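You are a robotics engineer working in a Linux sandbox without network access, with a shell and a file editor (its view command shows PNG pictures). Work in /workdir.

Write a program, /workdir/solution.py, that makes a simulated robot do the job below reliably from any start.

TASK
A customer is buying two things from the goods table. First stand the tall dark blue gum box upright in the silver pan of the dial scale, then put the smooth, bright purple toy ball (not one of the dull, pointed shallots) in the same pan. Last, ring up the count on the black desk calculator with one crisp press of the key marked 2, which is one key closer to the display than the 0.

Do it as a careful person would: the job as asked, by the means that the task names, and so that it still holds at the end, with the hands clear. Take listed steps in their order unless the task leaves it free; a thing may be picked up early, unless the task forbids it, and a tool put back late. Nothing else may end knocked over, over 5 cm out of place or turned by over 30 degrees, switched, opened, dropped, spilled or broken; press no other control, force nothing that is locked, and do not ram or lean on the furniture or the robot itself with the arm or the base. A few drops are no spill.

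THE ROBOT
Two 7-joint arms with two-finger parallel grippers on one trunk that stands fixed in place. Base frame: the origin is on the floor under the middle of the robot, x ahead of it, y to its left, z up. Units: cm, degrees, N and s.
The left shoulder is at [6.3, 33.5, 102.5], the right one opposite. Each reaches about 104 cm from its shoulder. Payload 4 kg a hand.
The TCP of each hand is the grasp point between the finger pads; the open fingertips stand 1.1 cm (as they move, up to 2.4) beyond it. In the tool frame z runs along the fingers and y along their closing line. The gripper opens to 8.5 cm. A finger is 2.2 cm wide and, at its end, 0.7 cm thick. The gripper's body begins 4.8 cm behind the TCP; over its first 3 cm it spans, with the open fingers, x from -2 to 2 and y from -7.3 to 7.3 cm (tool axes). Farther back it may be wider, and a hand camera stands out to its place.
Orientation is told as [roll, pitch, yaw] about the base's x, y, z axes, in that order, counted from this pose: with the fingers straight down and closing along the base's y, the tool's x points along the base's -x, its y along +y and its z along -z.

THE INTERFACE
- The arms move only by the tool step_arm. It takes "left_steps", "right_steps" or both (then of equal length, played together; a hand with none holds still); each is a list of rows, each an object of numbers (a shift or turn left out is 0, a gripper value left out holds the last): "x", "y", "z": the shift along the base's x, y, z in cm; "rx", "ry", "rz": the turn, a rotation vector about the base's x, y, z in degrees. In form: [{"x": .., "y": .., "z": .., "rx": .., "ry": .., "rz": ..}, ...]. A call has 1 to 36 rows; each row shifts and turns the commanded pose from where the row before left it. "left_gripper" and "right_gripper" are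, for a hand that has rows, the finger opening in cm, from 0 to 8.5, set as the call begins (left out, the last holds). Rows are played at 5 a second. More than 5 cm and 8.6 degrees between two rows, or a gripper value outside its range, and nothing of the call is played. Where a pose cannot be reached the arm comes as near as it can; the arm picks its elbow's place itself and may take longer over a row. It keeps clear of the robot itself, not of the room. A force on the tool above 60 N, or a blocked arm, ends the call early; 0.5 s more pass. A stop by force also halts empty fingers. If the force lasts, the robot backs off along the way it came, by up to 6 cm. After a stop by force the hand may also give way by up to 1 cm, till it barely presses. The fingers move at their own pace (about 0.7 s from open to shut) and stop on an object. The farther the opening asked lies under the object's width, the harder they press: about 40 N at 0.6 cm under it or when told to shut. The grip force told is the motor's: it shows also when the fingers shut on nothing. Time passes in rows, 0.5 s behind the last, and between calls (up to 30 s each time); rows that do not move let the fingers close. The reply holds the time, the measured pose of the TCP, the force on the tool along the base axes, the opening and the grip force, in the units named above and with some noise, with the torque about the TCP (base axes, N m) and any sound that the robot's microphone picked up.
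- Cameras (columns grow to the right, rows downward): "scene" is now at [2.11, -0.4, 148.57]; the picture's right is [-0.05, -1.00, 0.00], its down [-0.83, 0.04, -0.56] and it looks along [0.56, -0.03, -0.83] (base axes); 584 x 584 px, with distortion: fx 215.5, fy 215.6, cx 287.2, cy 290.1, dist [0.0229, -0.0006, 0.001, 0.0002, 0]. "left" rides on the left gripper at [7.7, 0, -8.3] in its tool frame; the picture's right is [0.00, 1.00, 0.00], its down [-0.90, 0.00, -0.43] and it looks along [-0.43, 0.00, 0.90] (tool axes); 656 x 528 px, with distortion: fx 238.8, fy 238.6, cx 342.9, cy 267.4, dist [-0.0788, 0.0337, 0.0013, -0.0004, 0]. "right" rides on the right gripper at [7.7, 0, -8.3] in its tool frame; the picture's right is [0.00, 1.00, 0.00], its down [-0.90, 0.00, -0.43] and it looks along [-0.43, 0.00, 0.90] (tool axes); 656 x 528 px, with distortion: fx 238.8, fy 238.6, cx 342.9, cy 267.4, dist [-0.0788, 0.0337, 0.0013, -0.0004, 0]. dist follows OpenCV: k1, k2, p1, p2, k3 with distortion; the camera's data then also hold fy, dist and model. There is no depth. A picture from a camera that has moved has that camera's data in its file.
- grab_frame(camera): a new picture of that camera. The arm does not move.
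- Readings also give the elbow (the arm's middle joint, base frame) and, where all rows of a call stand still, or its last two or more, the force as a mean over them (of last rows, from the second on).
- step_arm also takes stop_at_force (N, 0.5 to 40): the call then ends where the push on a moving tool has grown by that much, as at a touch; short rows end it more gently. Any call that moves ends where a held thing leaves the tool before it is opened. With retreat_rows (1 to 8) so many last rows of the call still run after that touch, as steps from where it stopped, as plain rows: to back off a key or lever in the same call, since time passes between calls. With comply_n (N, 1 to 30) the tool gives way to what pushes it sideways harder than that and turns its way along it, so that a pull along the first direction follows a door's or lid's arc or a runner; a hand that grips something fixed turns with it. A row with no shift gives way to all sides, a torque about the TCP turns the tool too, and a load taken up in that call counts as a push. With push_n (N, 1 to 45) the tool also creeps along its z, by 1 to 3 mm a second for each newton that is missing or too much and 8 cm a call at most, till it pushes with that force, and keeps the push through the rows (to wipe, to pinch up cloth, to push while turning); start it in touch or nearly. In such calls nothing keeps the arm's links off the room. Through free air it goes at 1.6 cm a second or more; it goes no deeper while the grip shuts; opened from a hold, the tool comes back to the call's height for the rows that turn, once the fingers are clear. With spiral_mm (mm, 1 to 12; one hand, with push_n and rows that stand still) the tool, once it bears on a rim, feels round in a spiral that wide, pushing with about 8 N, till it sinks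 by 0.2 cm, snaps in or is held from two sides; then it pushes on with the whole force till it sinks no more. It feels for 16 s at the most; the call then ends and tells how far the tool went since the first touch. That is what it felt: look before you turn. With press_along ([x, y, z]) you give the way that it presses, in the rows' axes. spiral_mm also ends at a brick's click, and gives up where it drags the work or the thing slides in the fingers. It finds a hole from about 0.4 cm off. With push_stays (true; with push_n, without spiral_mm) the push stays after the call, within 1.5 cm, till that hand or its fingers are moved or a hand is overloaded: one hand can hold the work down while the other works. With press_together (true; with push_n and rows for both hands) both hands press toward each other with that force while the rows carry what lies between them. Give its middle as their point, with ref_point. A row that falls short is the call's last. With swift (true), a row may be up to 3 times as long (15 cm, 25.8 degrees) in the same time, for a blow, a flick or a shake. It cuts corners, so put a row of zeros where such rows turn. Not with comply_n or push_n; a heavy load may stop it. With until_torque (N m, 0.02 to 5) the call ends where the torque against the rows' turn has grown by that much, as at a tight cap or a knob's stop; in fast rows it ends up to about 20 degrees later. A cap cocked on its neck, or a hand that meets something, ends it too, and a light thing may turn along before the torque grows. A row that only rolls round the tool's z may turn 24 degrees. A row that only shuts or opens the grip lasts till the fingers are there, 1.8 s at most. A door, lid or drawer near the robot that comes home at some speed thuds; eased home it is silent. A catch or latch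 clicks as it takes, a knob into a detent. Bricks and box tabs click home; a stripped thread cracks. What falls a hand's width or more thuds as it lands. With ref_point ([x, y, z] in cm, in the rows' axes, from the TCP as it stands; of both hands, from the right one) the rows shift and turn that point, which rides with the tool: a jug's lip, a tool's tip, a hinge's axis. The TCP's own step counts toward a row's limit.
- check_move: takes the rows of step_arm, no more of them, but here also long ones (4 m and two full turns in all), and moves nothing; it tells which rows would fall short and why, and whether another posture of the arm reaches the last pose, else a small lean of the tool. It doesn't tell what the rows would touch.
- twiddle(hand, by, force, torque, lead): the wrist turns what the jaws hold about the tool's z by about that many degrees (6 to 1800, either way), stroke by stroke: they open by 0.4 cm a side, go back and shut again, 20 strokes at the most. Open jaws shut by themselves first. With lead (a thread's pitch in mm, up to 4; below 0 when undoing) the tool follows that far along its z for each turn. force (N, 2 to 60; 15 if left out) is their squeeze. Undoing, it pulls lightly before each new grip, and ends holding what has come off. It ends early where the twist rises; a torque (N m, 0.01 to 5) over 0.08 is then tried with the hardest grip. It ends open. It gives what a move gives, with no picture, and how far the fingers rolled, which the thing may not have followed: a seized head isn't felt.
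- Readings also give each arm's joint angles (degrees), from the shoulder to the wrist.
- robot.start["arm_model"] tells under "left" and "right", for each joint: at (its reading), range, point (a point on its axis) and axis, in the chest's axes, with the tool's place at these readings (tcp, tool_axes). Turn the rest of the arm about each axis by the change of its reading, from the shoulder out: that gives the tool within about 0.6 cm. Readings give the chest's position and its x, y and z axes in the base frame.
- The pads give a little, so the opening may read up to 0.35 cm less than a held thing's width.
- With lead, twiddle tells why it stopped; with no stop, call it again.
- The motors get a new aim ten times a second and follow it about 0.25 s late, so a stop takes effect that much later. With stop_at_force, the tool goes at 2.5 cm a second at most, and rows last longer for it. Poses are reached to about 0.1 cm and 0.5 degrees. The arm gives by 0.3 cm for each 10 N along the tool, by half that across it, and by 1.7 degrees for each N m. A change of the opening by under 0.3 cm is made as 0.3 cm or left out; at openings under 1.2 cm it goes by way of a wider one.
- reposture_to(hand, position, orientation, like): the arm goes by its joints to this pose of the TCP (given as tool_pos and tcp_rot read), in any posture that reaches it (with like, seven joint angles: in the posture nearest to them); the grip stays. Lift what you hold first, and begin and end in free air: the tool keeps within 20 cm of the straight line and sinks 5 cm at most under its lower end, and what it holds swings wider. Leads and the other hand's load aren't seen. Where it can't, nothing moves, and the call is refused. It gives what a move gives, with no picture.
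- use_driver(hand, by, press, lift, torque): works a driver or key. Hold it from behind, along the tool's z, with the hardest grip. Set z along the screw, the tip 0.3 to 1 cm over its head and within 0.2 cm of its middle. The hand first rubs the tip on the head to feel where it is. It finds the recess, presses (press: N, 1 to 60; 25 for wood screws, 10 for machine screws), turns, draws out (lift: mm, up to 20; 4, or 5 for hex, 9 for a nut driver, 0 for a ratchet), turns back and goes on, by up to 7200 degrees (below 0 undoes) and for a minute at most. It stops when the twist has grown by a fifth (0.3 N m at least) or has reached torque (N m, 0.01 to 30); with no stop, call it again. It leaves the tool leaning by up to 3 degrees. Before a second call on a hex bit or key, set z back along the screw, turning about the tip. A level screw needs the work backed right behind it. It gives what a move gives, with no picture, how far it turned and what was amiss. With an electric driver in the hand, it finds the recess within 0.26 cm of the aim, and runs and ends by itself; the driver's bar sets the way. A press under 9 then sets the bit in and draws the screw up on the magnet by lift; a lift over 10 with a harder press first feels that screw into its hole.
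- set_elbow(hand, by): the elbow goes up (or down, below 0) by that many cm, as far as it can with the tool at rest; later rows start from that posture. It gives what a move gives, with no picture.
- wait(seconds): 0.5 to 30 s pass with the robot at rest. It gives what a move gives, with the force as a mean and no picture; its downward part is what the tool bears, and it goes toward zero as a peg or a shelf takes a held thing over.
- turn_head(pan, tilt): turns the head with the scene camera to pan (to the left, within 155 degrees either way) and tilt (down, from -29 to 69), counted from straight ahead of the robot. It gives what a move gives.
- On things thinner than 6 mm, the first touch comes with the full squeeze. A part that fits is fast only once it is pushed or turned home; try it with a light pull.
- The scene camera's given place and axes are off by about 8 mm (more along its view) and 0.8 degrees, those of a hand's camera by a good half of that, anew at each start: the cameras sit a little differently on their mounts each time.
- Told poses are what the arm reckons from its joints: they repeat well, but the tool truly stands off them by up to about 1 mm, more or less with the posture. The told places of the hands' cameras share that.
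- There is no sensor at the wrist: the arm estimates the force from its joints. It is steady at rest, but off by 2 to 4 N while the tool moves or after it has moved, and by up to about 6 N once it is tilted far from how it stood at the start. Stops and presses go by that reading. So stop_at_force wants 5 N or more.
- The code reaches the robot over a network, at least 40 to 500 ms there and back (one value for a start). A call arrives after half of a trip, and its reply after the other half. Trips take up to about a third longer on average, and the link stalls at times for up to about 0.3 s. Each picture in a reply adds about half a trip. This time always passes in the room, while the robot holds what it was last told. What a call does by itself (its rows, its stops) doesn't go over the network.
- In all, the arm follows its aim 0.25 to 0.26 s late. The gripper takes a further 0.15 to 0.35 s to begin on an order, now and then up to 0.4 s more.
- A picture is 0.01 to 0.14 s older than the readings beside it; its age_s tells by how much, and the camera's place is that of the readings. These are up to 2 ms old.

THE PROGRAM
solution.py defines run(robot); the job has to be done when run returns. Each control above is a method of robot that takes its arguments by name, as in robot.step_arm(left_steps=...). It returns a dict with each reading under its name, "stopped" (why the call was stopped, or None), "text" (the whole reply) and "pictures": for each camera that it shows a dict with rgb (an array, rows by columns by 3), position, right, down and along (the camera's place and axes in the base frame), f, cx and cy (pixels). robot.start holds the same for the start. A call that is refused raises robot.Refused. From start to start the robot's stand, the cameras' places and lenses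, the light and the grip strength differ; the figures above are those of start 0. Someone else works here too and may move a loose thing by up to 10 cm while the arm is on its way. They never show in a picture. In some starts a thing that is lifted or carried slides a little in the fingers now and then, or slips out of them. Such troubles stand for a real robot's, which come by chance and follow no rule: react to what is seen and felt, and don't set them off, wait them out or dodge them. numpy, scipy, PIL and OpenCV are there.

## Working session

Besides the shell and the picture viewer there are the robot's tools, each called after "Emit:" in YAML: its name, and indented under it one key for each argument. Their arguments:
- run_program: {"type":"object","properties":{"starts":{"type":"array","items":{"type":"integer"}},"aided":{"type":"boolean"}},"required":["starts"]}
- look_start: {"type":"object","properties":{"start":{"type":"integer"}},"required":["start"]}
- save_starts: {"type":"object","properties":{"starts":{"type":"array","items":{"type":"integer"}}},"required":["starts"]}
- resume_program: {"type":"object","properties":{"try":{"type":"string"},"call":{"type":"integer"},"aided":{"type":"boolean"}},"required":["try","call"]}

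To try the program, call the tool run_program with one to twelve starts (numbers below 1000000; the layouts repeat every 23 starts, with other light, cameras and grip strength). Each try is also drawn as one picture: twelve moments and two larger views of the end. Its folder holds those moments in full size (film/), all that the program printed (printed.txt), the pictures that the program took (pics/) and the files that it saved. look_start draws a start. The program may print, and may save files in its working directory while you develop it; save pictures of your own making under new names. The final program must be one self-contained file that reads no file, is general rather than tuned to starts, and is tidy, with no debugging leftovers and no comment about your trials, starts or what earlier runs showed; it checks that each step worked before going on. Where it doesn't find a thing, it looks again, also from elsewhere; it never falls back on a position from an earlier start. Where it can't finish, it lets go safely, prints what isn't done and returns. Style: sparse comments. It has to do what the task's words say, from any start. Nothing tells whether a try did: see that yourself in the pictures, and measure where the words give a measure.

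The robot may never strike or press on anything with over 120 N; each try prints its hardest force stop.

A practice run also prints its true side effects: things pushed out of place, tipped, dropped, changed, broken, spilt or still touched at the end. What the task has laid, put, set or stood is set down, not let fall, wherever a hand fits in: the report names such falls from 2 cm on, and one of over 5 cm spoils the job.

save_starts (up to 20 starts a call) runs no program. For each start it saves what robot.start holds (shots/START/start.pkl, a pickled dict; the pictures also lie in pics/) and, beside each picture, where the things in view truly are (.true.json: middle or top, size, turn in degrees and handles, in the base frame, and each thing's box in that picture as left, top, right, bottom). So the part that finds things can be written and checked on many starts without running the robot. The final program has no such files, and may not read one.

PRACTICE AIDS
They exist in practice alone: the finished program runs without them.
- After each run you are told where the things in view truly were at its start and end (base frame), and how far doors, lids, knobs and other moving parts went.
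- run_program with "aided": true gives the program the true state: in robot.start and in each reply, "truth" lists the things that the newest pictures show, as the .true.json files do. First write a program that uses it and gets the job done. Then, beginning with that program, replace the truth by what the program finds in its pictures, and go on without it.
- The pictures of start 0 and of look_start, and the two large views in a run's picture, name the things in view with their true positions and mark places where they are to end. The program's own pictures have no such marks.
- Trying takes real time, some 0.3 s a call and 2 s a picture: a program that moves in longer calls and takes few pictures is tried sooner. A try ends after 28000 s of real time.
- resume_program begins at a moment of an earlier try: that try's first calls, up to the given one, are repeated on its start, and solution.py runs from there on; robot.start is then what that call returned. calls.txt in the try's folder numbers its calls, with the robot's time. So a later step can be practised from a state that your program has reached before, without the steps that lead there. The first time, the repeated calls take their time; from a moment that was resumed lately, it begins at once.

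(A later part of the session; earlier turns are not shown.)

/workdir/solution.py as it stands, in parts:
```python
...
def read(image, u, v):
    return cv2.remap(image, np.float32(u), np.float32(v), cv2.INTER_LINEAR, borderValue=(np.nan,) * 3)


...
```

```bash
cd /workdir && sed -n 420,830p solution.py
```

```text
    def find(self, survey, levels):
        """Searches the whole table; `levels` are the heights that things can stand on. Tells whether it is found."""
        views = survey.views
        spots = self.candidates(views, levels)
        spots = spots[sum(view.sample(self.colour, spots[:, None])[:, 0] > 0.4 for view in views) >= 3]
        guesses, ratings = [], []
        for yaw in self.yaws if len(spots) else ():
            axes = turn(yaw * UP)
            places = spots - axes @ self.spot
            guesses += [Pose(place, axes) for place in places]
            ratings += list(self.rate(views, Pose(places, np.tile(axes, (len(places), 1, 1))), 1.0))
        seeds = []
        for k in np.argsort(ratings)[::-1]:
            if len(seeds) < 6 and sum(apart(guesses[k], seed) < 12 for seed in seeds) < 2:
                seeds.append(guesses[k])
        fits = [self.fit(views, seed, self.spread) for seed in seeds]
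        fits = [fit for fit, seed in zip(fits, seeds) if apart(fit[0], seed) < 4]
        return self.adopt(*max(fits, key=lambda fit: fit[1], default=(None, 0)))

    def follow(self, views, spread, visible=0.75):
        """Looks for it near its last pose, where a share of it suffices. Tells whether it is there."""
        pose, rating = self.fit(views, self.pose, spread)
        return self.adopt(pose, rating / visible)

    def adopt(self, pose, rating):
        if rating >= self.enough:
            self.pose = pose
        return rating >= self.enough


def thinned(points, cell):
    return points[np.unique(np.floor(points / cell).astype(int), axis=0, return_index=True)[1]]


def box_edges():
    """Points along a box's twelve edges, with each one's direction and its two faces' normals."""
    rows = []
    for axis, one, two in product(range(3), (1, -1), (1, -1)):
        along, first, second = np.roll(np.eye(3), -axis, axis=0) * [[1], [one], [two]]
        for share in np.linspace(-0.85, 0.85, 4 + int(BOX_HALF[axis] / 2)):
            rows.append(((along * share + first + second) * BOX_HALF, along, first, second))
    return np.moveaxis(np.array(rows), 1, 0)


class Box(Thing):
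    name, colour = "gum box", "dark blue"
    yaws = range(0, 180, 30)
    spread = (2.0, 2.0, 0.8, 0, 0, 15)
    enough = 0.55
    width, height = 2 * BOX_HALF[1:]
    opening, room = 7.0, 1.2
    body = np.array(list(product(np.linspace(-1, 1, 4), (-1, 1), np.linspace(-1, 1, 7)))) * BOX_HALF
    padding = 0.0
    points, along, first, second = box_edges()
    inside = np.array(list(product((-0.6, 0, 0.6), (-0.5, 0.5), (-0.5, 0, 0.5, 0.85)))) * BOX_HALF

    def candidates(self, views, levels):
        heights = np.add(levels or WORK_HEIGHTS[::16], self.height / 2)
        return np.array(list(product(np.arange(30, 110, 2.0), np.arange(-70, 70, 2.0), heights)))

    def score(self, view, poses, margin):
        sight = unit(self.points - poses.local(view.pose.place[None]))
        outline = np.sum(sight * self.first, -1) * np.sum(sight * self.second, -1) < 0
        outward = unit(np.cross(self.along, sight))
        outward *= np.sign(np.sum(outward * (self.first + self.second), -1, keepdims=True))
        edges, outward = poses.points(self.points), outward @ np.swapaxes(poses.axes, 1, 2)
        steps = contrast(view, self.colour, edges, outward, margin) + sharpness(view, edges, outward, margin)
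        filled = np.nan_to_num(view.sample(self.colour, poses.points(self.inside)), nan=0.5).mean(1)
        return filled * np.sum(steps * outline, 1) / np.maximum(outline.sum(1), 1)

    def distance(self, points):
        beyond = np.abs((points - self.pose.place) @ self.pose.axes) - BOX_HALF
        return np.linalg.norm(np.maximum(beyond, 0), axis=-1) + np.minimum(beyond.max(-1), 0)

    def covers(self, points):
        return self.distance(points) < 2.6

    def tilt(self):
        return np.degrees(np.arccos(min(self.pose.axes[2, 2], 1.0)))


class Ball(Thing):
    name, colour = "toy ball", "purple"
    enough = 0.35
    width = height = 2 * BALL_RADIUS
    opening, room = 4.3, 2.5
    body, padding = np.zeros((1, 3)), BALL_RADIUS

    def distance(self, points):
        return np.linalg.norm(points - self.pose.place, axis=-1) - BALL_RADIUS

    def covers(self, points):
        return self.distance(points) < 0.6

    def score(self, view, poses, margin):
        sight = poses.place - view.pose.place
        across = unit(np.cross(sight, view.pose.axes[:, 0]))
        ring = heading(np.arange(0, 360, 12))[:, :2] @ np.stack([across, unit(np.cross(sight, across))], 1)
        radius = BALL_RADIUS / np.sqrt(np.maximum(1 - BALL_RADIUS ** 2 / np.sum(sight ** 2, 1), 0.1))
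        outline = poses.place[:, None] + ring * radius[:, None, None]
        purple = contrast(view, self.colour, outline, ring, margin).mean(1)
        return np.sqrt(np.maximum(purple, 0)) * sharpness(view, outline, ring, margin).mean(1)


def key_place(column, row):
    """From key 2: columns count to the right, rows toward the display."""
    return np.array([*(KEY_PITCH * (column, row)), 0.0])


class Keypad(Thing):
    """Its pose is the top of key 2. The row below holds the orange C, the 0 and the green equals key."""
    name, colour = "calculator", "green"
    spot = key_place(1, -1)
    yaws = range(0, 360, 10)
    spread = (0.4, 0.4, 0.5, 0, 0, 4)
    enough = 0.35
    sides = heading(np.arange(0, 360, 90))
    outward = np.tile(sides, (16, 1))
    borders = np.repeat([key_place(*key) for key in product(range(-1, 3), repeat=2)], 4, axis=0) + KEY_HALF * outward

    def score(self, view, poses, margin):
        green, orange = (view.sample(colour, poses.points(key_place(column, -1) + 0.7 * self.sides)).mean(1)
                         for colour, column in (("green", 1), ("orange", -1)))
        marks = np.nan_to_num(green) * np.nan_to_num(orange, nan=0.5)
        outward = self.outward @ np.swapaxes(poses.axes, 1, 2)
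        grid = contrast(view, "light", poses.points(self.borders), outward, 0.08).mean(1)
        return np.sqrt(np.minimum(marks, 0.5)) * (0.2 + 12 * grid)

    def floor(self):
        return self.pose.place - KEY_HEIGHT * UP

    def display(self, view):
        """The digits that the display shows; none if it is hidden."""
        down, right = np.mgrid[1.0:-1.0:-0.05, -4.4:4.4:0.05]
        light = view.sample("light", self.pose.points(DISPLAY_MIDDLE + np.stack([right, down, 0 * down], -1)))
        if np.isnan(light).any():
            return ""
        ink = np.uint8(light < (np.median(light) + np.percentile(light, 1)) / 2)
        _, labels, stats, _ = cv2.connectedComponentsWithStats(ink)
        marks = [glyph(labels == k) for k, (x, _, w, h, _) in enumerate(stats) if k and h > 18 and 7 < w < 60 and x > 0]
        return "".join(max("0123456789", key=lambda digit: mark @ drawn(digit)) for mark in marks)


def glyph(mask):
    x, y, w, h = cv2.boundingRect(np.uint8(mask))
    shades = cv2.resize(np.float32(mask[y:y + h, x:x + w]), (12, 20), interpolation=cv2.INTER_AREA).ravel()
    return (shades - shades.mean()) / (shades.std() + 1e-6)


def drawn(digit):
    return glyph(cv2.putText(np.zeros((120, 120), np.uint8), digit, (20, 95), cv2.FONT_HERSHEY_SIMPLEX, 3, 1, 14))


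class Pan(Thing):
    """Its pose is the middle of the rim."""
    name = "scale pan"
    enough = 0.38
    radius = depth = None
    ring = heading(np.arange(0, 360, 5))

    def score(self, view, poses, margin):
        return sharpness(view, poses.place[:, None] + self.radius * self.ring, self.ring, margin).mean(1)

    def find(self, survey, levels):
        """Takes the most complete level ring of a pan's size: well over the table, open, and with a floor."""
        heights = WORK_HEIGHTS[WORK_HEIGHTS > min(levels, default=np.inf) + 14]
        if self.pose:
            heights = self.pose.place[2] + np.arange(-1, 1.5, 0.5)
        cloud, best, depth = survey.cloud, 0.36, None
        for height in heights:
            layer = thinned(cloud[np.abs(cloud[:, 2] - height) < 0.6], 0.5)
            for middle, radius in circles(layer[:, :2], self.random) if len(layer) > 40 else ():
                away, over = np.linalg.norm(cloud[:, :2] - middle, axis=1), cloud[:, 2] - height
                rim = cloud[(np.abs(away - radius) < 0.4) & (np.abs(over) < 0.6)]
                floor = cloud[(away < 0.4 * radius) & (np.abs(over + 5) < 3), 2]
                hollow = len(floor) > 15 + np.sum((away < 0.7 * radius) & (over > -1))
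                share = len(np.unique(azimuth_of((rim[:, :2] - middle).T) // 5)) / 72
                if share > best and (self.depth or hollow):
                    best, depth = share, self.depth or np.median(rim[:, 2]) - np.median(floor)
                    x, y, self.radius = least_squares(
                        lambda c: np.linalg.norm(rim[:, :2] - c[:2], axis=1) - c[2], [*middle, radius]).x
                    self.pose = Pose(np.array([x, y, np.median(rim[:, 2])]), np.eye(3))
        self.depth = self.depth or depth
        return depth is not None

    def covers(self, points):
        offset = points - self.floor()
        return (np.hypot(offset[:, 0], offset[:, 1]) < self.radius + 1.5) & (offset[:, 2] > -2)

    def floor(self):
        return self.pose.place - self.depth * UP

    def distance(self, points):
        """To the bowl, and to the scale's column under it."""
        offset = points - self.pose.place
        flat = np.stack([np.hypot(offset[..., 0], offset[..., 1]), offset[..., 2]], -1)
        profile = np.array([(0, -1), (0.5, -1), (0.69, -0.78), (0.83, -0.42), (0.93, 0), (1.03, 0)])
        profile = np.vstack([profile * (self.radius, self.depth), [(0.5 * self.radius, -60)]])
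        gaps = []
        for start, end in [*zip(profile[:5], profile[1:6]), (profile[1], profile[6])]:
            share = np.clip((flat - start) @ (end - start) / np.sum((end - start) ** 2), 0, 1)
            gaps.append(np.linalg.norm(flat - start - share[..., None] * (end - start), axis=-1))
        return np.min(gaps, axis=0)


def circles(points, random, sizes=(9.0, 14.5)):
    """The few circles through random triples of points that meet the most points."""
    triples = points[random.integers(len(points), size=(3000, 3))]
    chords = triples[:, 1:] - triples[:, :1]
    usable = np.abs(np.linalg.det(chords)) > 10
    reach = np.linalg.solve(chords[usable], np.sum(chords[usable] ** 2, -1, keepdims=True) / 2)[..., 0]
    radii = np.linalg.norm(reach, axis=1)
    sized = (radii > sizes[0]) & (radii < sizes[1])
    middles, radii = (triples[usable, 0] + reach)[sized], radii[sized]
    met = np.sum(np.abs(np.linalg.norm(points - middles[:, None], axis=-1) - radii[:, None]) < 0.3, axis=1)
    return [(middles[k], radii[k]) for k in np.argsort(-met)[:3]]


class Pads(Thing):
    """The gripper's own finger pads. Their pose is the tool's."""

    def score(self, view, poses, margin):
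        tip, inner = fingertip_reach(view.opening) - 0.08, view.opening / 2
        top, bottom, outer, root = 0.86, -1.08, inner + 0.84, tip - 3.53
        lines = [((bottom, inner, tip), (top, inner, tip), (0, -1, 0)),
                 ((bottom, inner, tip), (bottom, inner, root), (-1, 0, 0)),
                 ((top, outer, tip), (top, outer, root), (0, 1, 0)),
                 ((top, inner, tip), (top, outer, tip), (0, 0, 1)),
                 ((top, inner, root), (top, outer, root), (0, 0, 1))]
        edges = np.vstack([np.linspace(start, end, 8)[1:-1] for start, end, _ in lines])
        across = np.repeat([line[2] for line in lines], 6, axis=0)
        edges, across = (np.vstack([rows, rows * (1, -1, 1)]) for rows in (edges, across))
        return sharpness(view, poses.points(edges), across @ view.tool.axes.T, margin).mean(1)


def calibrate(views):
    """Corrects the views; gives each camera's mounting error and tint. The pads fix what features leave loose."""
    pairs = matched_features(views)
    if len(pairs) < len(views):
        raise Unfinished("the pictures have too little in common to calibrate the cameras")
    errors, tints = mount_errors(views, pairs, np.zeros((2, 6)), 0.1), []
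    for hand, error in zip(HANDS, errors):
        own = [view for view in views if view.hand == hand]
        tints.append(tint_of(own))
        for view in own:
            view.tint = tints[-1]
        blend = copy(own[-1])
        blend.rgb, blend.free, blend.fields = np.mean([view.rgb for view in own], 0), np.ones_like(blend.free), {}
        pads, rating = Pads().fit([blend], blend.tool, (0.2, 0.2, 0.3, 0, 0, 0))
        if rating > 0.4:
            error[:3] -= (pads.place - blend.tool.place) @ blend.told.axes
    errors = mount_errors(views, pairs, errors, np.repeat([30, 0.1], 3))
    return dict(zip(HANDS, zip(errors, tints)))


# ---------------------------------------------------------------- planning

class Reach(NamedTuple):
    """A working pose of a hand, and the straight shift that leads out of it."""
    hand: str
    pose: Pose
    way_out: np.ndarray
    cost: float

    def standoff(self, share=1.0):
        return self.pose.shifted(share * self.way_out)

    def moved(self, motion):
        return self._replace(pose=motion.then(self.pose), way_out=motion.axes @ self.way_out)


def wrist_span(hand, poses):
    return np.linalg.norm(poses.backed(WRIST_LENGTH).place - SHOULDERS[hand], axis=-1)


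def overreach(hand, poses):
    """How far the wrist lies outside the arm's easy range."""
    span = wrist_span(hand, poses)
    return np.abs(span - np.clip(span, *EASY_SPANS))


def other(hand):
    return HANDS[1 - HANDS.index(hand)]


def loaded_spheres(thing, grip, opening):
    """The hand with a thing in it; `grip` is the thing's pose in the tool frame."""
    load = np.column_stack([grip.points(thing.body), np.full(len(thing.body), thing.padding)])
    return np.vstack([hand_spheres(opening), load])


class Obstacles:
    """Cloud points, taken as solid down to a level, and shapes that know their own distance."""
    climbs = np.vstack([UP] + [np.cos(slant) * UP + np.sin(slant) * heading(np.arange(0, 360, 30))
                               for slant in np.radians((20, 45, 70))])

    def __init__(self, cloud, level, shapes):
        cloud = cloud[cloud[:, 2] > level]
        cloud = cloud[cKDTree(cloud).query_ball_point(cloud, 1.0, return_length=True) >= 7]
        tops = thinned(cloud[np.argsort(-cloud[:, 2])], (0.4, 0.4, 1000))
        drops = np.arange(0, WORK_HEIGHTS[-1] - WORK_HEIGHTS[0], 0.6)
        self.tree = cKDTree(np.vstack([tops[tops[:, 2] - drop > level] - drop * UP for drop in drops]) + 0.4 * UP)
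        self.shapes = shapes

    def gaps(self, poses, spheres):
        points = poses.points(spheres[:, :3])
        distances = [np.minimum(self.tree.query(points, distance_upper_bound=15)[0], 15)]
        return np.min(distances + [shape.distance(points) for shape in self.shapes], axis=0) - spheres[:, 3]

    def ranked(self, reaches, spheres, count, least_gap=-0.6):
        """Those that have room and lie in the arm's range, the best first, and up to `count` for each hand."""
        reaches = list(reaches)
        if not reaches:
            return []
        poses, ways = batch([reach.pose for reach in reaches]), np.array([reach.way_out for reach in reaches])
        gaps = np.min([self.gaps(poses.shifted(share * ways), spheres) for share in (0, 0.2, 0.4, 0.7, 1)], axis=0)
        beyond = np.array([overreach(reach.hand, reach.pose) for reach in reaches])
        crowding = np.exp(-gaps / 0.6)
        costs = 2 * crowding.max(1) + 0.15 * crowding.sum(1) + beyond + [reach.cost for reach in reaches]
        chosen = []
        for k in np.argsort(costs):
            wanted = sum(reach.hand == reaches[k].hand for reach in chosen) < count
            if wanted and gaps[k].min() > least_gap and beyond[k] < 2.5:
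                chosen.append(reaches[k])
        return chosen

    def route(self, hand, start, goal, spheres, room=2.5, margin=3.0):
        """Both ends climb out of the clutter until a straight way joins them. Gives the way out and the way in."""
        ends = [start], [goal]
        share = np.linspace(0, 1, 25)[:, None]
        for _ in range(70):
            shift, spin = difference(ends[0][-1], ends[1][-1])
            line = Pose(ends[0][-1].place + share * shift, turn(share * spin) @ ends[0][-1].axes)
            gaps = np.minimum(self.gaps(line, spheres).min(1), wrist_span(hand, line) - FOLDED_SPAN)
            if gaps.min() >= margin:
                return ends[0][1:], ends[1][::-1]
            cramped = gaps[[0, -1]] < margin
            end = ends[cramped.argmax() if cramped.any() else int(shift[2] < 0)]
            steps = end[-1].shifted(1.5 * self.climbs)
            up_and_back = np.r_[-0.25 * steps.axes[:2, 2], 0.8]
            merit = np.minimum(self.gaps(steps, spheres).min(1), room) + self.climbs @ up_and_back
            end.append(Pose(steps.place[np.argmax(merit - overreach(hand, steps))], steps.axes))
        raise Setback(f"there is no free way for the {hand} hand")


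def azimuths(hand, place, step):
    """Directions in which this hand can lean toward a place, each with its turn from the easiest."""
    easiest = azimuth_of(place - SHOULDERS[hand])
    return [(easiest + off, abs(off)) for off in np.arange(-72, 73, step)]


def box_grasps(box):
    """Across the narrow side and well below the top, as far on as the knuckles allow."""
    for hand, side, tilt, below, back in product(HANDS, (1, -1), (56, 62, 68), (5.5, 4.0, 2.5), (1.0, 2.5, 4.0)):
        ahead = side * box.pose.axes[:, 0]
        if ahead @ unit(box.pose.place - SHOULDERS[hand]) > 0:
            bite = 2.3 * np.sin(np.radians(tilt)) - 1.95 * np.cos(np.radians(tilt))
            place = box.pose.place + (BOX_HALF[2] - below) * UP + (bite - BOX_HALF[0]) * ahead
            yield Reach(hand, Pose(place, leaning(azimuth_of(ahead), tilt)), (below + 3) * UP - back * ahead,
                        0.03 * abs(tilt - 63) - 0.4 * below - 0.05 * back)


def ball_views(ball, distance):
    """With the wrist on the arm's own side, so that the arm doesn't wind up."""
    for hand, tilt in product(HANDS, range(10, 51, 10)):
        for azimuth, off in azimuths(hand, ball.pose.place, 12):
            if azimuth * np.sign(SHOULDERS[hand][1]) < 12 or off < 13:
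                pose = Pose(ball.pose.place, leaning(azimuth, tilt)).backed(distance)
                yield Reach(hand, pose, 4 * UP, 0.002 * off + 0.01 * tilt)


def well_spaced(poses, baseline=4.2):
    chosen = []
    for pose in poses:
        if all(np.linalg.norm(pose.points(CAMERA_PLACE) - taken.points(CAMERA_PLACE)) > baseline for taken in chosen):
            chosen.append(pose)
    return chosen


def ball_grasps(ball):
    """Rather with the nearer hand; near the fingertips, and a little off the pads' middle if that gives more room."""
    for hand, tilt in product(HANDS, range(8, 45, 4)):
        cost = 0.08 * np.linalg.norm(ball.pose.place - SHOULDERS[hand]) + 0.01 * tilt
        for azimuth, off in azimuths(hand, ball.pose.place, 4):
            axes = leaning(azimuth, tilt)
            for aside, steepness in product((0, 0.35), (0, 1)):
                pose = Pose(ball.pose.place + axes @ (aside, 0, -1.2), axes)
                yield Reach(hand, pose, 6 * unit(steepness * UP - axes[:, 2]), cost + 0.002 * off + aside / 2)


def box_places(hand, grip, pan, box, ball):
    """In the pan's middle, but for a little room on the ball's side."""
    for spin in range(-40, 41, 10):
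        axes = turn((azimuth_of(box.pose.axes[:, 0]) + spin) * UP)
        aside = -0.7 * axes[:, 1] * np.sign(axes[:, 1] @ (ball.pose.place - pan.pose.place))
        pose = Pose(pan.floor() + BOX_HALF[2] * UP + aside, axes).then(grip.inverse())
        yield Reach(hand, pose, 4 * UP, 0.02 * abs(spin))


def ball_places(hand, grip, pan):
    for (azimuth, off), slant, share, tilt in product(azimuths(hand, pan.floor(), 8), (-20, 0, 20),
                                                      (0.3, 0.35, 0.4, 0.45, 0.5), range(28, 53, 4)):
        place = pan.floor() + BALL_RADIUS * UP - share * pan.radius * heading(azimuth + slant)
        axes = leaning(azimuth, tilt)
        yield Reach(hand, Pose(place - axes @ grip.place, axes), 4 * UP, 0.003 * (off + abs(slant)))


def key_touches(keypad):
    """The shut fingers' lower edge on the middle of the key."""
    edge = np.array([-1.1, 0, fingertip_reach(0)])
```

```bash
cd /workdir && sed -n 830,1250p solution.py
```

```text
    edge = np.array([-1.1, 0, fingertip_reach(0)])
    for hand, tilt in product(HANDS, (28, 32, 36, 40, 44)):
        for azimuth, off in azimuths(hand, keypad.pose.place, 8):
            axes = leaning(azimuth, tilt)
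            place = keypad.pose.place + KEY_CROWN * UP - axes @ edge
            yield Reach(hand, Pose(place, axes), -8 * axes[:, 2], 0.004 * off + 0.01 * abs(tilt - 34))


# ---------------------------------------------------------------- arms

def rows_to(start, way, step, spin_step):
    rows = []
    for goal in way:
        shift, spin = difference(start, goal)
        count = max(1, int(np.ceil(max(np.linalg.norm(shift) / step, np.linalg.norm(spin) / spin_step) - 0.01)))
        rows += [dict(zip(("x", "y", "z", "rx", "ry", "rz"), (np.r_[shift, spin] / count).tolist()))] * count
        start = goal
    return rows


class Arms:
    def __init__(self, robot):
        self.robot, self.readings = robot, robot.start
        self.calibration = {}

    def tool(self, hand):
        axes = Rotation.from_euler("xyz", self.readings[hand + "_tcp_rot"], degrees=True).as_matrix() @ TOOL_DOWN
        return Pose(np.array(self.readings[hand + "_tool_pos"], float), axes)

    def opening(self, hand):
        return float(np.clip(self.readings[hand + "_grip_width"], 0, WIDE_OPEN))

    def look(self, hand, reply=None):
        picture = (reply or self.robot.grab_frame(camera=hand))["pictures"][hand]
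        return View(hand, picture, self.tool(hand), self.opening(hand), *self.calibration.get(hand, ()))

    def play(self, hand, rows, **options):
        self.readings = self.robot.step_arm(**{hand + "_steps": rows}, **options)
        return self.readings["stopped"]

    def set_opening(self, hand, opening):
        self.play(hand, [{"z": 0.0}] * 3, **{hand + "_gripper": float(opening)})

    def unwind(self, hand, pose):
        """By the joints to this pose, with the elbow out. It needs free air."""
        twist = np.abs(np.subtract(self.readings[hand + "_joint angles"], ELBOW_OUT)).max()
        if twist > 30 or not self.is_at(hand, pose):
            angles = Rotation.from_matrix(pose.axes @ TOOL_DOWN).as_euler("xyz", degrees=True)
            with suppress(self.robot.Refused):
                self.readings = self.robot.reposture_to(hand=hand, position=pose.place.tolist(),
                                                        orientation=angles.tolist(), like=ELBOW_OUT)

    def is_at(self, hand, pose):
        return alike(self.tool(hand), pose, 1, 4)

    def reaches(self, hand, way):
        way = way[::-1][::len(way) // 36 + 1][::-1]
        reply = self.robot.check_move(**{hand + "_steps": rows_to(self.tool(hand), way, 400, 180)})
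        return "fall short" not in reply["text"]

    def move(self, hand, way, step=4.0, feel=None):
        """False if the tool felt a touch of `feel` newtons or lost its load on the way."""
        rows = rows_to(self.tool(hand), way, step, min(7.5, 3 * step + 1))
        for first in range(0, len(rows), 36):
            stopped = self.play(hand, rows[first:first + 36], **({"stop_at_force": feel} if feel else {}))
            if stopped and (feel or "left the tool" in stopped):
                return False
            if stopped:
                raise Setback(f"the {hand} arm was {stopped}")
        if way and not self.is_at(hand, way[-1]):
            raise Setback(f"the {hand} arm did not reach its pose")
        return True


# ---------------------------------------------------------------- the job

@dataclass
class Load:
    hand: str
    thing: Thing
    source: Pose
    grip: Pose  # the thing's pose in the tool frame

    def tool_for(self, pose, rise=0.0):
        return pose.then(self.grip.inverse()).shifted(rise * UP)


class Job:
    def __init__(self, robot):
        self.arms = Arms(robot)
        self.pan, self.box, self.ball, self.keypad = Pan(), Box(), Ball(), Keypad()
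        self.cloud, self.table = np.zeros((0, 3)), WORK_HEIGHTS[0]
        self.shifts = cycle(SURVEY_SHIFTS)
        self.load, self.blocked_grasps = None, []

    def obstacles(self, but=None, level=None):
        shapes = [thing for thing in (self.pan, self.box, self.ball) if thing.pose and thing is not but]
        return Obstacles(self.cloud, level or self.table + 0.7, shapes)

    def way_to(self, hand, goal):
        out, into = self.obstacles().route(hand, self.arms.tool(hand), goal, hand_spheres(self.arms.opening(hand)))
        return out + into

    def in_free_air(self, pose, clearance=4):
        obstacles = self.obstacles()
        while obstacles.gaps(pose, hand_spheres(WIDE_OPEN)).min() < clearance:
            pose = pose.shifted(2 * UP)
        return pose

    def rest(self, hand):
        """Out of the way, with the camera on the pan once that is found."""
        pose = tool_pose(*RESTS[hand])
        if not self.pan.pose:
            self.arms.move(hand, [pose])
            return
        pose = self.in_free_air(Pose(pose.place, leaning(azimuth_of(self.pan.pose.place - pose.place), 62)))
        if not self.arms.is_at(hand, pose):
            try:
                self.arms.move(hand, self.way_to(hand, pose))
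            except Setback:
                self.arms.move(hand, self.way_to(hand, self.in_free_air(self.arms.tool(hand), 8)))
        self.arms.unwind(hand, pose)

    def look_from(self, hand, poses):
        self.rest(other(hand))
        self.arms.set_opening(hand, WIDE_OPEN)
        for pose in poses:
            way = self.way_to(hand, pose)
            if self.arms.reaches(hand, way):
                self.arms.move(hand, way)
                yield self.arms.look(hand)

    def survey(self, shift, views):
        for hand, viewpoints in VIEWPOINTS.items():
            views += self.look_from(hand, [self.in_free_air(tool_pose(*point).shifted(shift)) for point in viewpoints])
        self.arms.calibration = self.arms.calibration or calibrate(views)
        views = [view for view in views if view.pose.place[2] > WORK_HEIGHTS[-1]]
        return Survey(views, point_cloud(views, WORK_HEIGHTS))

    def levels(self):
        return [thing.floor()[2] for thing in (self.keypad, self.pan) if thing.pose]

    def locate(self, things, views=()):
        """Surveys the table, again from elsewhere if need be, and maps it without the things of known shape."""
        views = list(views)
        for shift in islice(self.shifts, len(SURVEY_SHIFTS)):
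            survey = self.survey(np.array(shift), views)
            things = [thing for thing in things if not thing.find(survey, self.levels())]
            self.cloud = survey.cloud
            for thing in (self.pan, self.box, self.ball):
                if thing.pose and thing not in things:
                    self.cloud = self.cloud[~thing.covers(self.cloud)]
            if not things:
                return self.withdraw()
        raise Unfinished("cannot find the " + " or the ".join(thing.name for thing in things))

    def get_ready(self):
        views = [self.arms.look(hand, self.arms.readings) for hand in HANDS]
        for hand in HANDS:
            self.arms.move(hand, [tool_pose(*HALF_ROLLS[hand])])
            views.append(self.arms.look(hand))
        self.locate([self.keypad, self.pan, self.box, self.ball], views)
        self.table = self.box.pose.place[2] - self.box.height / 2

    def map_around_ball(self, distance=17):
        """Close views bring out the low, faint edges that the fingers have to pass."""
        sight = np.column_stack([np.linspace(CAMERA_PLACE, distance * UP, 16)[:-3], np.full(13, -1.5)])
        reaches = self.obstacles(but=self.ball).ranked(ball_views(self.ball, distance),
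                                                       np.vstack([hand_spheres(WIDE_OPEN), sight]), 60, 2.5)
        for hand in sorted(HANDS, key=lambda side: np.linalg.norm(SHOULDERS[side] - self.ball.pose.place)):
            poses = well_spaced(reach.pose for reach in reaches if reach.hand == hand)[:5]
            if len(poses) >= 3:
                break
        poses.sort(key=lambda pose: angle_between(self.arms.tool(hand), pose))
        views = list(self.look_from(hand, poses))
        self.rest(hand)
        if len(views) >= 3:
            if not self.ball.follow(views, (0.4, 0.4, 0.4, 0, 0, 0)):
                raise Setback("the toy ball is no longer where it was")
            points = point_cloud(views, self.ball.pose.place[2] + np.arange(-15, 18, 0.25))
            self.cloud = np.vstack([self.cloud, points[(self.ball.distance(points) < 10) & ~self.ball.covers(points)]])

    def close_in(self, reach, thing):
        """Goes to the standoff, looking on the way, and gives the refined reach."""
        self.arms.set_opening(reach.hand, thing.opening)
        planned, views = thing.pose, []
        way = self.way_to(reach.hand, reach.standoff())
        far = [pose for pose in way if apart(pose, way[-1]) > 7]
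        for leg in filter(None, (far, way[len(far):])):
            self.arms.move(reach.hand, [thing.pose.then(planned.inverse()).then(pose) for pose in leg])
            views.append(self.arms.look(reach.hand))
            seen = thing.follow(views[-1:], np.multiply(thing.spread, (0.6, 0.6, 0, 0, 0, 0.4)))
            if not seen or apart(thing.pose, planned) > 1:
                raise Setback(f"the {thing.name} is no longer where it was")
        thing.follow(views, (0.15, 0.15, 0.3, 0, 0, thing.spread[5] / 8))
        return reach.moved(thing.pose.then(planned.inverse()))

    def plan_transfer(self, thing):
        """A grasp and a pose in the pan that have room and that the arm can join."""
        obstacles = self.obstacles(but=thing)
        grasps = box_grasps(thing) if thing is self.box else ball_grasps(thing)
        grasps = [grasp for grasp in grasps if not any(alike(grasp.pose, pose, 1, 15) for pose in self.blocked_grasps)]
        for grasp in obstacles.ranked(grasps, hand_spheres(thing.opening), 8):
            grip = grasp.pose.inverse().then(thing.pose)
            places = (box_places(grasp.hand, grip, self.pan, self.box, self.ball) if thing is self.box
                      else ball_places(grasp.hand, grip, self.pan))
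            for place in obstacles.ranked(places, loaded_spheres(thing, grip, thing.opening), 3):
                above = place.pose.shifted((self.pan.depth + 5) * UP)
                lifted = Pose(np.r_[grasp.pose.place[:2], above.place[2]], grasp.pose.axes)
                if self.arms.reaches(grasp.hand, [grasp.standoff(), grasp.pose, lifted, above, place.pose]):
                    return grasp, place.pose.then(grip)
        raise Setback(f"no hand has room and reach to bring the {thing.name} to the pan")

    def holds(self, hand, thing):
        return thing.width - SQUEEZE + 0.14 < self.arms.opening(hand) < thing.width + 0.4

    def pick(self, grasp, thing):
        hand = grasp.hand
        self.arms.move(hand, [grasp.standoff(0.9), grasp.pose], 0.5, feel=8)
        if apart(self.arms.tool(hand), grasp.pose) < 0.8:
            self.arms.set_opening(hand, thing.width - SQUEEZE)
        else:
            self.blocked_grasps.append(grasp.pose)
        if not self.holds(hand, thing):
            self.arms.set_opening(hand, thing.opening)
            self.arms.move(hand, [grasp.standoff()], 1.2)
            raise Setback(f"the fingers did not get hold of the {thing.name}")
        self.load = Load(hand, thing, thing.pose, self.arms.tool(hand).inverse().then(thing.pose))

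    def let_go(self, pose):
        """`pose` is where the thing is expected to be from now on."""
        load, self.load = self.load, None
        load.thing.pose = pose
        self.arms.set_opening(load.hand, load.thing.opening)

    def feel_load(self):
        load = self.load
        if not self.holds(load.hand, load.thing):
            self.let_go(load.source)
            raise Setback(f"the {load.thing.name} slipped out of the fingers")

    def check_load(self):
        """The box may slide or swing in the fingers, so both cameras measure it anew."""
        self.feel_load()
        if self.load.thing is self.box:
            tool, views = self.arms.tool(self.load.hand), [self.arms.look(hand) for hand in HANDS]
            held, best = tool.then(self.load.grip), 0.15
            for slide in (0, 3, 6):
                pose, rating = self.box.fit(views, held.shifted(-slide * UP), (0.6, 0.1, 1.5, 0, 4, 0))
                between_pads = pose.local(tool.place)[0, 2] < BOX_HALF[2] + 2.5
                if rating > best and between_pads:
                    self.load.grip, best = tool.inverse().then(pose), rating

    def route_for_load(self, target, rise):
        load = self.load
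        return self.obstacles(but=load.thing).route(
            load.hand, self.arms.tool(load.hand), load.tool_for(target, rise),
            loaded_spheres(load.thing, load.grip, load.thing.width), load.thing.room, 3.5)

    def lift(self, target, rise):
        """The first few centimetres show whether the grip holds. If it doesn't, the load goes back down."""
        load, grip, start = self.load, self.load.grip, self.arms.tool(self.load.hand)
        way = self.route_for_load(target, rise)[0][:5]
        self.arms.move(load.hand, way, 2.0)
        self.check_load()
        if apart(load.grip, grip) > 1.8:
            self.arms.move(load.hand, [*way[::-1], start], 0.22, feel=6)
            self.let_go(load.source)
            raise Setback(f"the {load.thing.name} slides in the fingers")

    def carry(self, target, rise):
        """Lifts the load clear, then brings it to `rise` above its target pose."""
        for lifting in (True, False):
            out, into = self.route_for_load(target, rise)
            self.arms.move(self.load.hand, out if lifting else out + into, 2.0)
            self.check_load()

    def set_down(self, target):
        """Lowers the load until it bears on its support."""
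        load = self.load
        for _ in range(3):
            self.arms.move(load.hand, [load.tool_for(target, 2)], 0.5, feel=8)
            self.check_load()
            self.arms.move(load.hand, [load.tool_for(target, 1.2)], 0.4, feel=8)
            touched = not self.arms.move(load.hand, [load.tool_for(target, -2)], 0.12, feel=5)
            self.feel_load()
            if touched and self.arms.tool(load.hand).place[2] < load.tool_for(target, 1).place[2]:
                return self.let_go(target)
        raise Setback(f"the {load.thing.name} does not come to rest")

    def pan_drift(self, hand):
        """How far the pan has been moved since it was last seen."""
        views, before = [self.arms.look(hand)], self.pan.pose
        stayed = self.pan.fit(views, before, (0.3, 0.3, 0, 0, 0, 0))[1]
        pose, moved = self.pan.fit(views, before, (5, 5, 0, 0, 0, 0))
        if moved > stayed + 0.08:
            self.pan.adopt(pose, moved)
        if max(stayed, moved) < self.pan.enough:
            raise Setback("the scale pan is no longer where it was")
        return self.pan.pose.place - before.place

    def in_pan(self, thing):
        offset = thing.pose.place - self.pan.floor() - thing.height / 2 * UP
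        if thing is self.box:
            return np.hypot(*offset[:2]) < 0.35 * self.pan.radius and abs(offset[2]) < 1.5 and thing.tilt() < 10
        return np.hypot(*offset[:2]) < 0.8 * self.pan.radius and -2 < offset[2] < self.pan.depth

    def seen_in_pan(self, thing):
        views = [self.arms.look(hand) for hand in HANDS]
        if thing is self.box:
            return thing.follow(views, (1, 1, 0.3, 1.5, 1.5, 5), visible=0.5) and self.in_pan(thing)
        return any(thing.follow([view], (2, 2, 0, 0, 0, 0), visible=0.5) and self.in_pan(thing) for view in views)

    def transfer(self, thing):
        if self.in_pan(thing):
            return
        if thing is self.ball:
            self.map_around_ball()
        grasp, target = self.plan_transfer(thing)
        hand, rise = grasp.hand, self.pan.depth + 4
        self.pick(self.close_in(grasp, thing), thing)
        self.lift(target, rise)
        self.carry(target, rise)
        drift = self.pan_drift(other(hand))
        if drift.any():
            self.carry(target.shifted(drift), rise)
        self.set_down(target.shifted(drift))
        self.arms.move(hand, [self.arms.tool(hand).backed(6)], 1.2)
        if not self.seen_in_pan(thing):
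            raise Setback(f"the {thing.name} is not to be seen in the pan")
        self.rest(hand)

    def weigh_box(self):
        self.persist(lambda: self.transfer(self.box), [self.pan, self.box])

    def weigh_ball(self):
        self.persist(lambda: self.transfer(self.ball), [self.pan, self.ball])
        if not self.seen_in_pan(self.box):
            self.locate([self.box])
            if not self.in_pan(self.box):
                raise Unfinished("the gum box no longer stands in the pan")

    def ring_up(self):
        self.tap(self.persist(self.aim_at_key, [self.keypad]))

    def aim_at_key(self):
        obstacles = self.obstacles(level=self.keypad.pose.place[2] + 1)
        for touch in obstacles.ranked(key_touches(self.keypad), hand_spheres(0), 8):
            if self.arms.reaches(touch.hand, [touch.standoff(), touch.pose.shifted(-1.5 * UP)]):
                return self.close_in(touch, self.keypad)
        raise Setback("no hand has room and reach for the key")

    def tap(self, touch):
        """One light stroke down and up. A deeper one follows only if nothing was entered."""
        hand = touch.hand
        before = self.keypad.display(self.arms.look(hand))
        for depth in KEY_DEPTHS:
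            self.arms.move(hand, [touch.pose.shifted(1.5 * UP)], 1.5)
            down = rows_to(self.arms.tool(hand), [touch.pose.shifted(-depth * UP)], 0.38, 1)
            self.arms.play(hand, down + [{"z": 1.0}] * 2)
            clicks = self.arms.readings["text"].count("click")
            self.arms.move(hand, [touch.standoff()], 1.5)
            view, pressed = self.arms.look(hand), self.keypad.pose
            if not self.keypad.follow([view], (0.2, 0.2, 0, 0, 0, 1)):
                raise Unfinished("the calculator moved during the key press")
            touch = touch.moved(self.keypad.pose.then(pressed.inverse()))
            shown = self.keypad.display(view)
            if shown == "2" or (clicks == 1 and not shown):
                return
            if clicks or not shown or shown != before:
                raise Unfinished(f"after {clicks} clicks the display seems to read '{shown}'")
        raise Unfinished("the key does not register")

    def persist(self, attempt, things):
        """After each setback, surveys the table for the things concerned and tries again."""
        for _ in range(RETRIES):
            try:
                return attempt()
            except Setback:
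                self.withdraw()
                self.locate(things)
        return attempt()

    def put_back(self):
        """Returns the load to where it stood, or failing that sets it straight down."""
        load = self.load
        with suppress(Setback):
            self.carry(load.source, 5)
            self.set_down(load.source)
        if self.load:
            tool = self.arms.tool(load.hand)
            drop = tool.place[2] - load.tool_for(load.source, -3).place[2]
            if self.arms.move(load.hand, [tool.shifted(-drop * UP)], 0.3, feel=5):
                raise Unfinished(f"nothing bears the {load.thing.name}, so it stays in the hand")
            self.let_go(self.arms.tool(load.hand).then(load.grip))

    def withdraw(self):
        if self.load:
            self.put_back()
        for hand in HANDS:
            self.rest(hand)


def run(robot):
    job = Job(robot)
    steps = [("stand the gum box in the pan", job.weigh_box), ("put the toy ball in the pan", job.weigh_ball),
             ("press the 2 once", job.ring_up)]
    try:
        job.get_ready()
        while steps:
            steps[0][1]()
            steps.pop(0)
    except (Unfinished, robot.Refused) as trouble:
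        print(f"Stopped: {trouble}. Not done: {'; '.join(name for name, _ in steps)}.")
    try:
        job.withdraw()
    except (Unfinished, robot.Refused) as trouble:
        print(f"The hands could not withdraw: {trouble}.")
```

```bash
cd /workdir && python - <<'E'
import ast,re,collections
s=open('solution.py').read()
t=ast.parse(s)
names=set()
for n in ast.walk(t):
    if isinstance(n,(ast.FunctionDef,ast.ClassDef)): names.add(n.name)
    elif isinstance(n,ast.Name) and isinstance(n.ctx,ast.Store): names.add(n.id)
    elif isinstance(n,ast.alias): names.add(n.asname or n.name)
    elif isinstance(n,ast.arg): names.add(n.arg)
    elif isinstance(n,ast.Attribute) and isinstance(n.ctx,ast.Store): names.add(n.attr)
c=collections.Counter(re.findall(r'\w+',s))
print([n for n in names if c[n]<2])
print(max(len(l) for l in s.splitlines()))
for f in ast.walk(t):
    if isinstance(f,ast.FunctionDef):
        st={n.id for n in ast.walk(f) if isinstance(n,ast.Name) and isinstance(n.ctx,ast.Store)}|{a.arg for a in f.args.args}
        ld={n.id for n in ast.walk(f) if isinstance(n,ast.Name) and isinstance(n.ctx,ast.Load)}
        u=st-ld-{'_','self'}
        if u: print(f.name,u)
E
cp solution.py good_038.py
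```

```text
['run']
120
score {'margin', 'poses', 'view'}
candidates {'levels'}
candidates {'views'}
score {'margin'}
```

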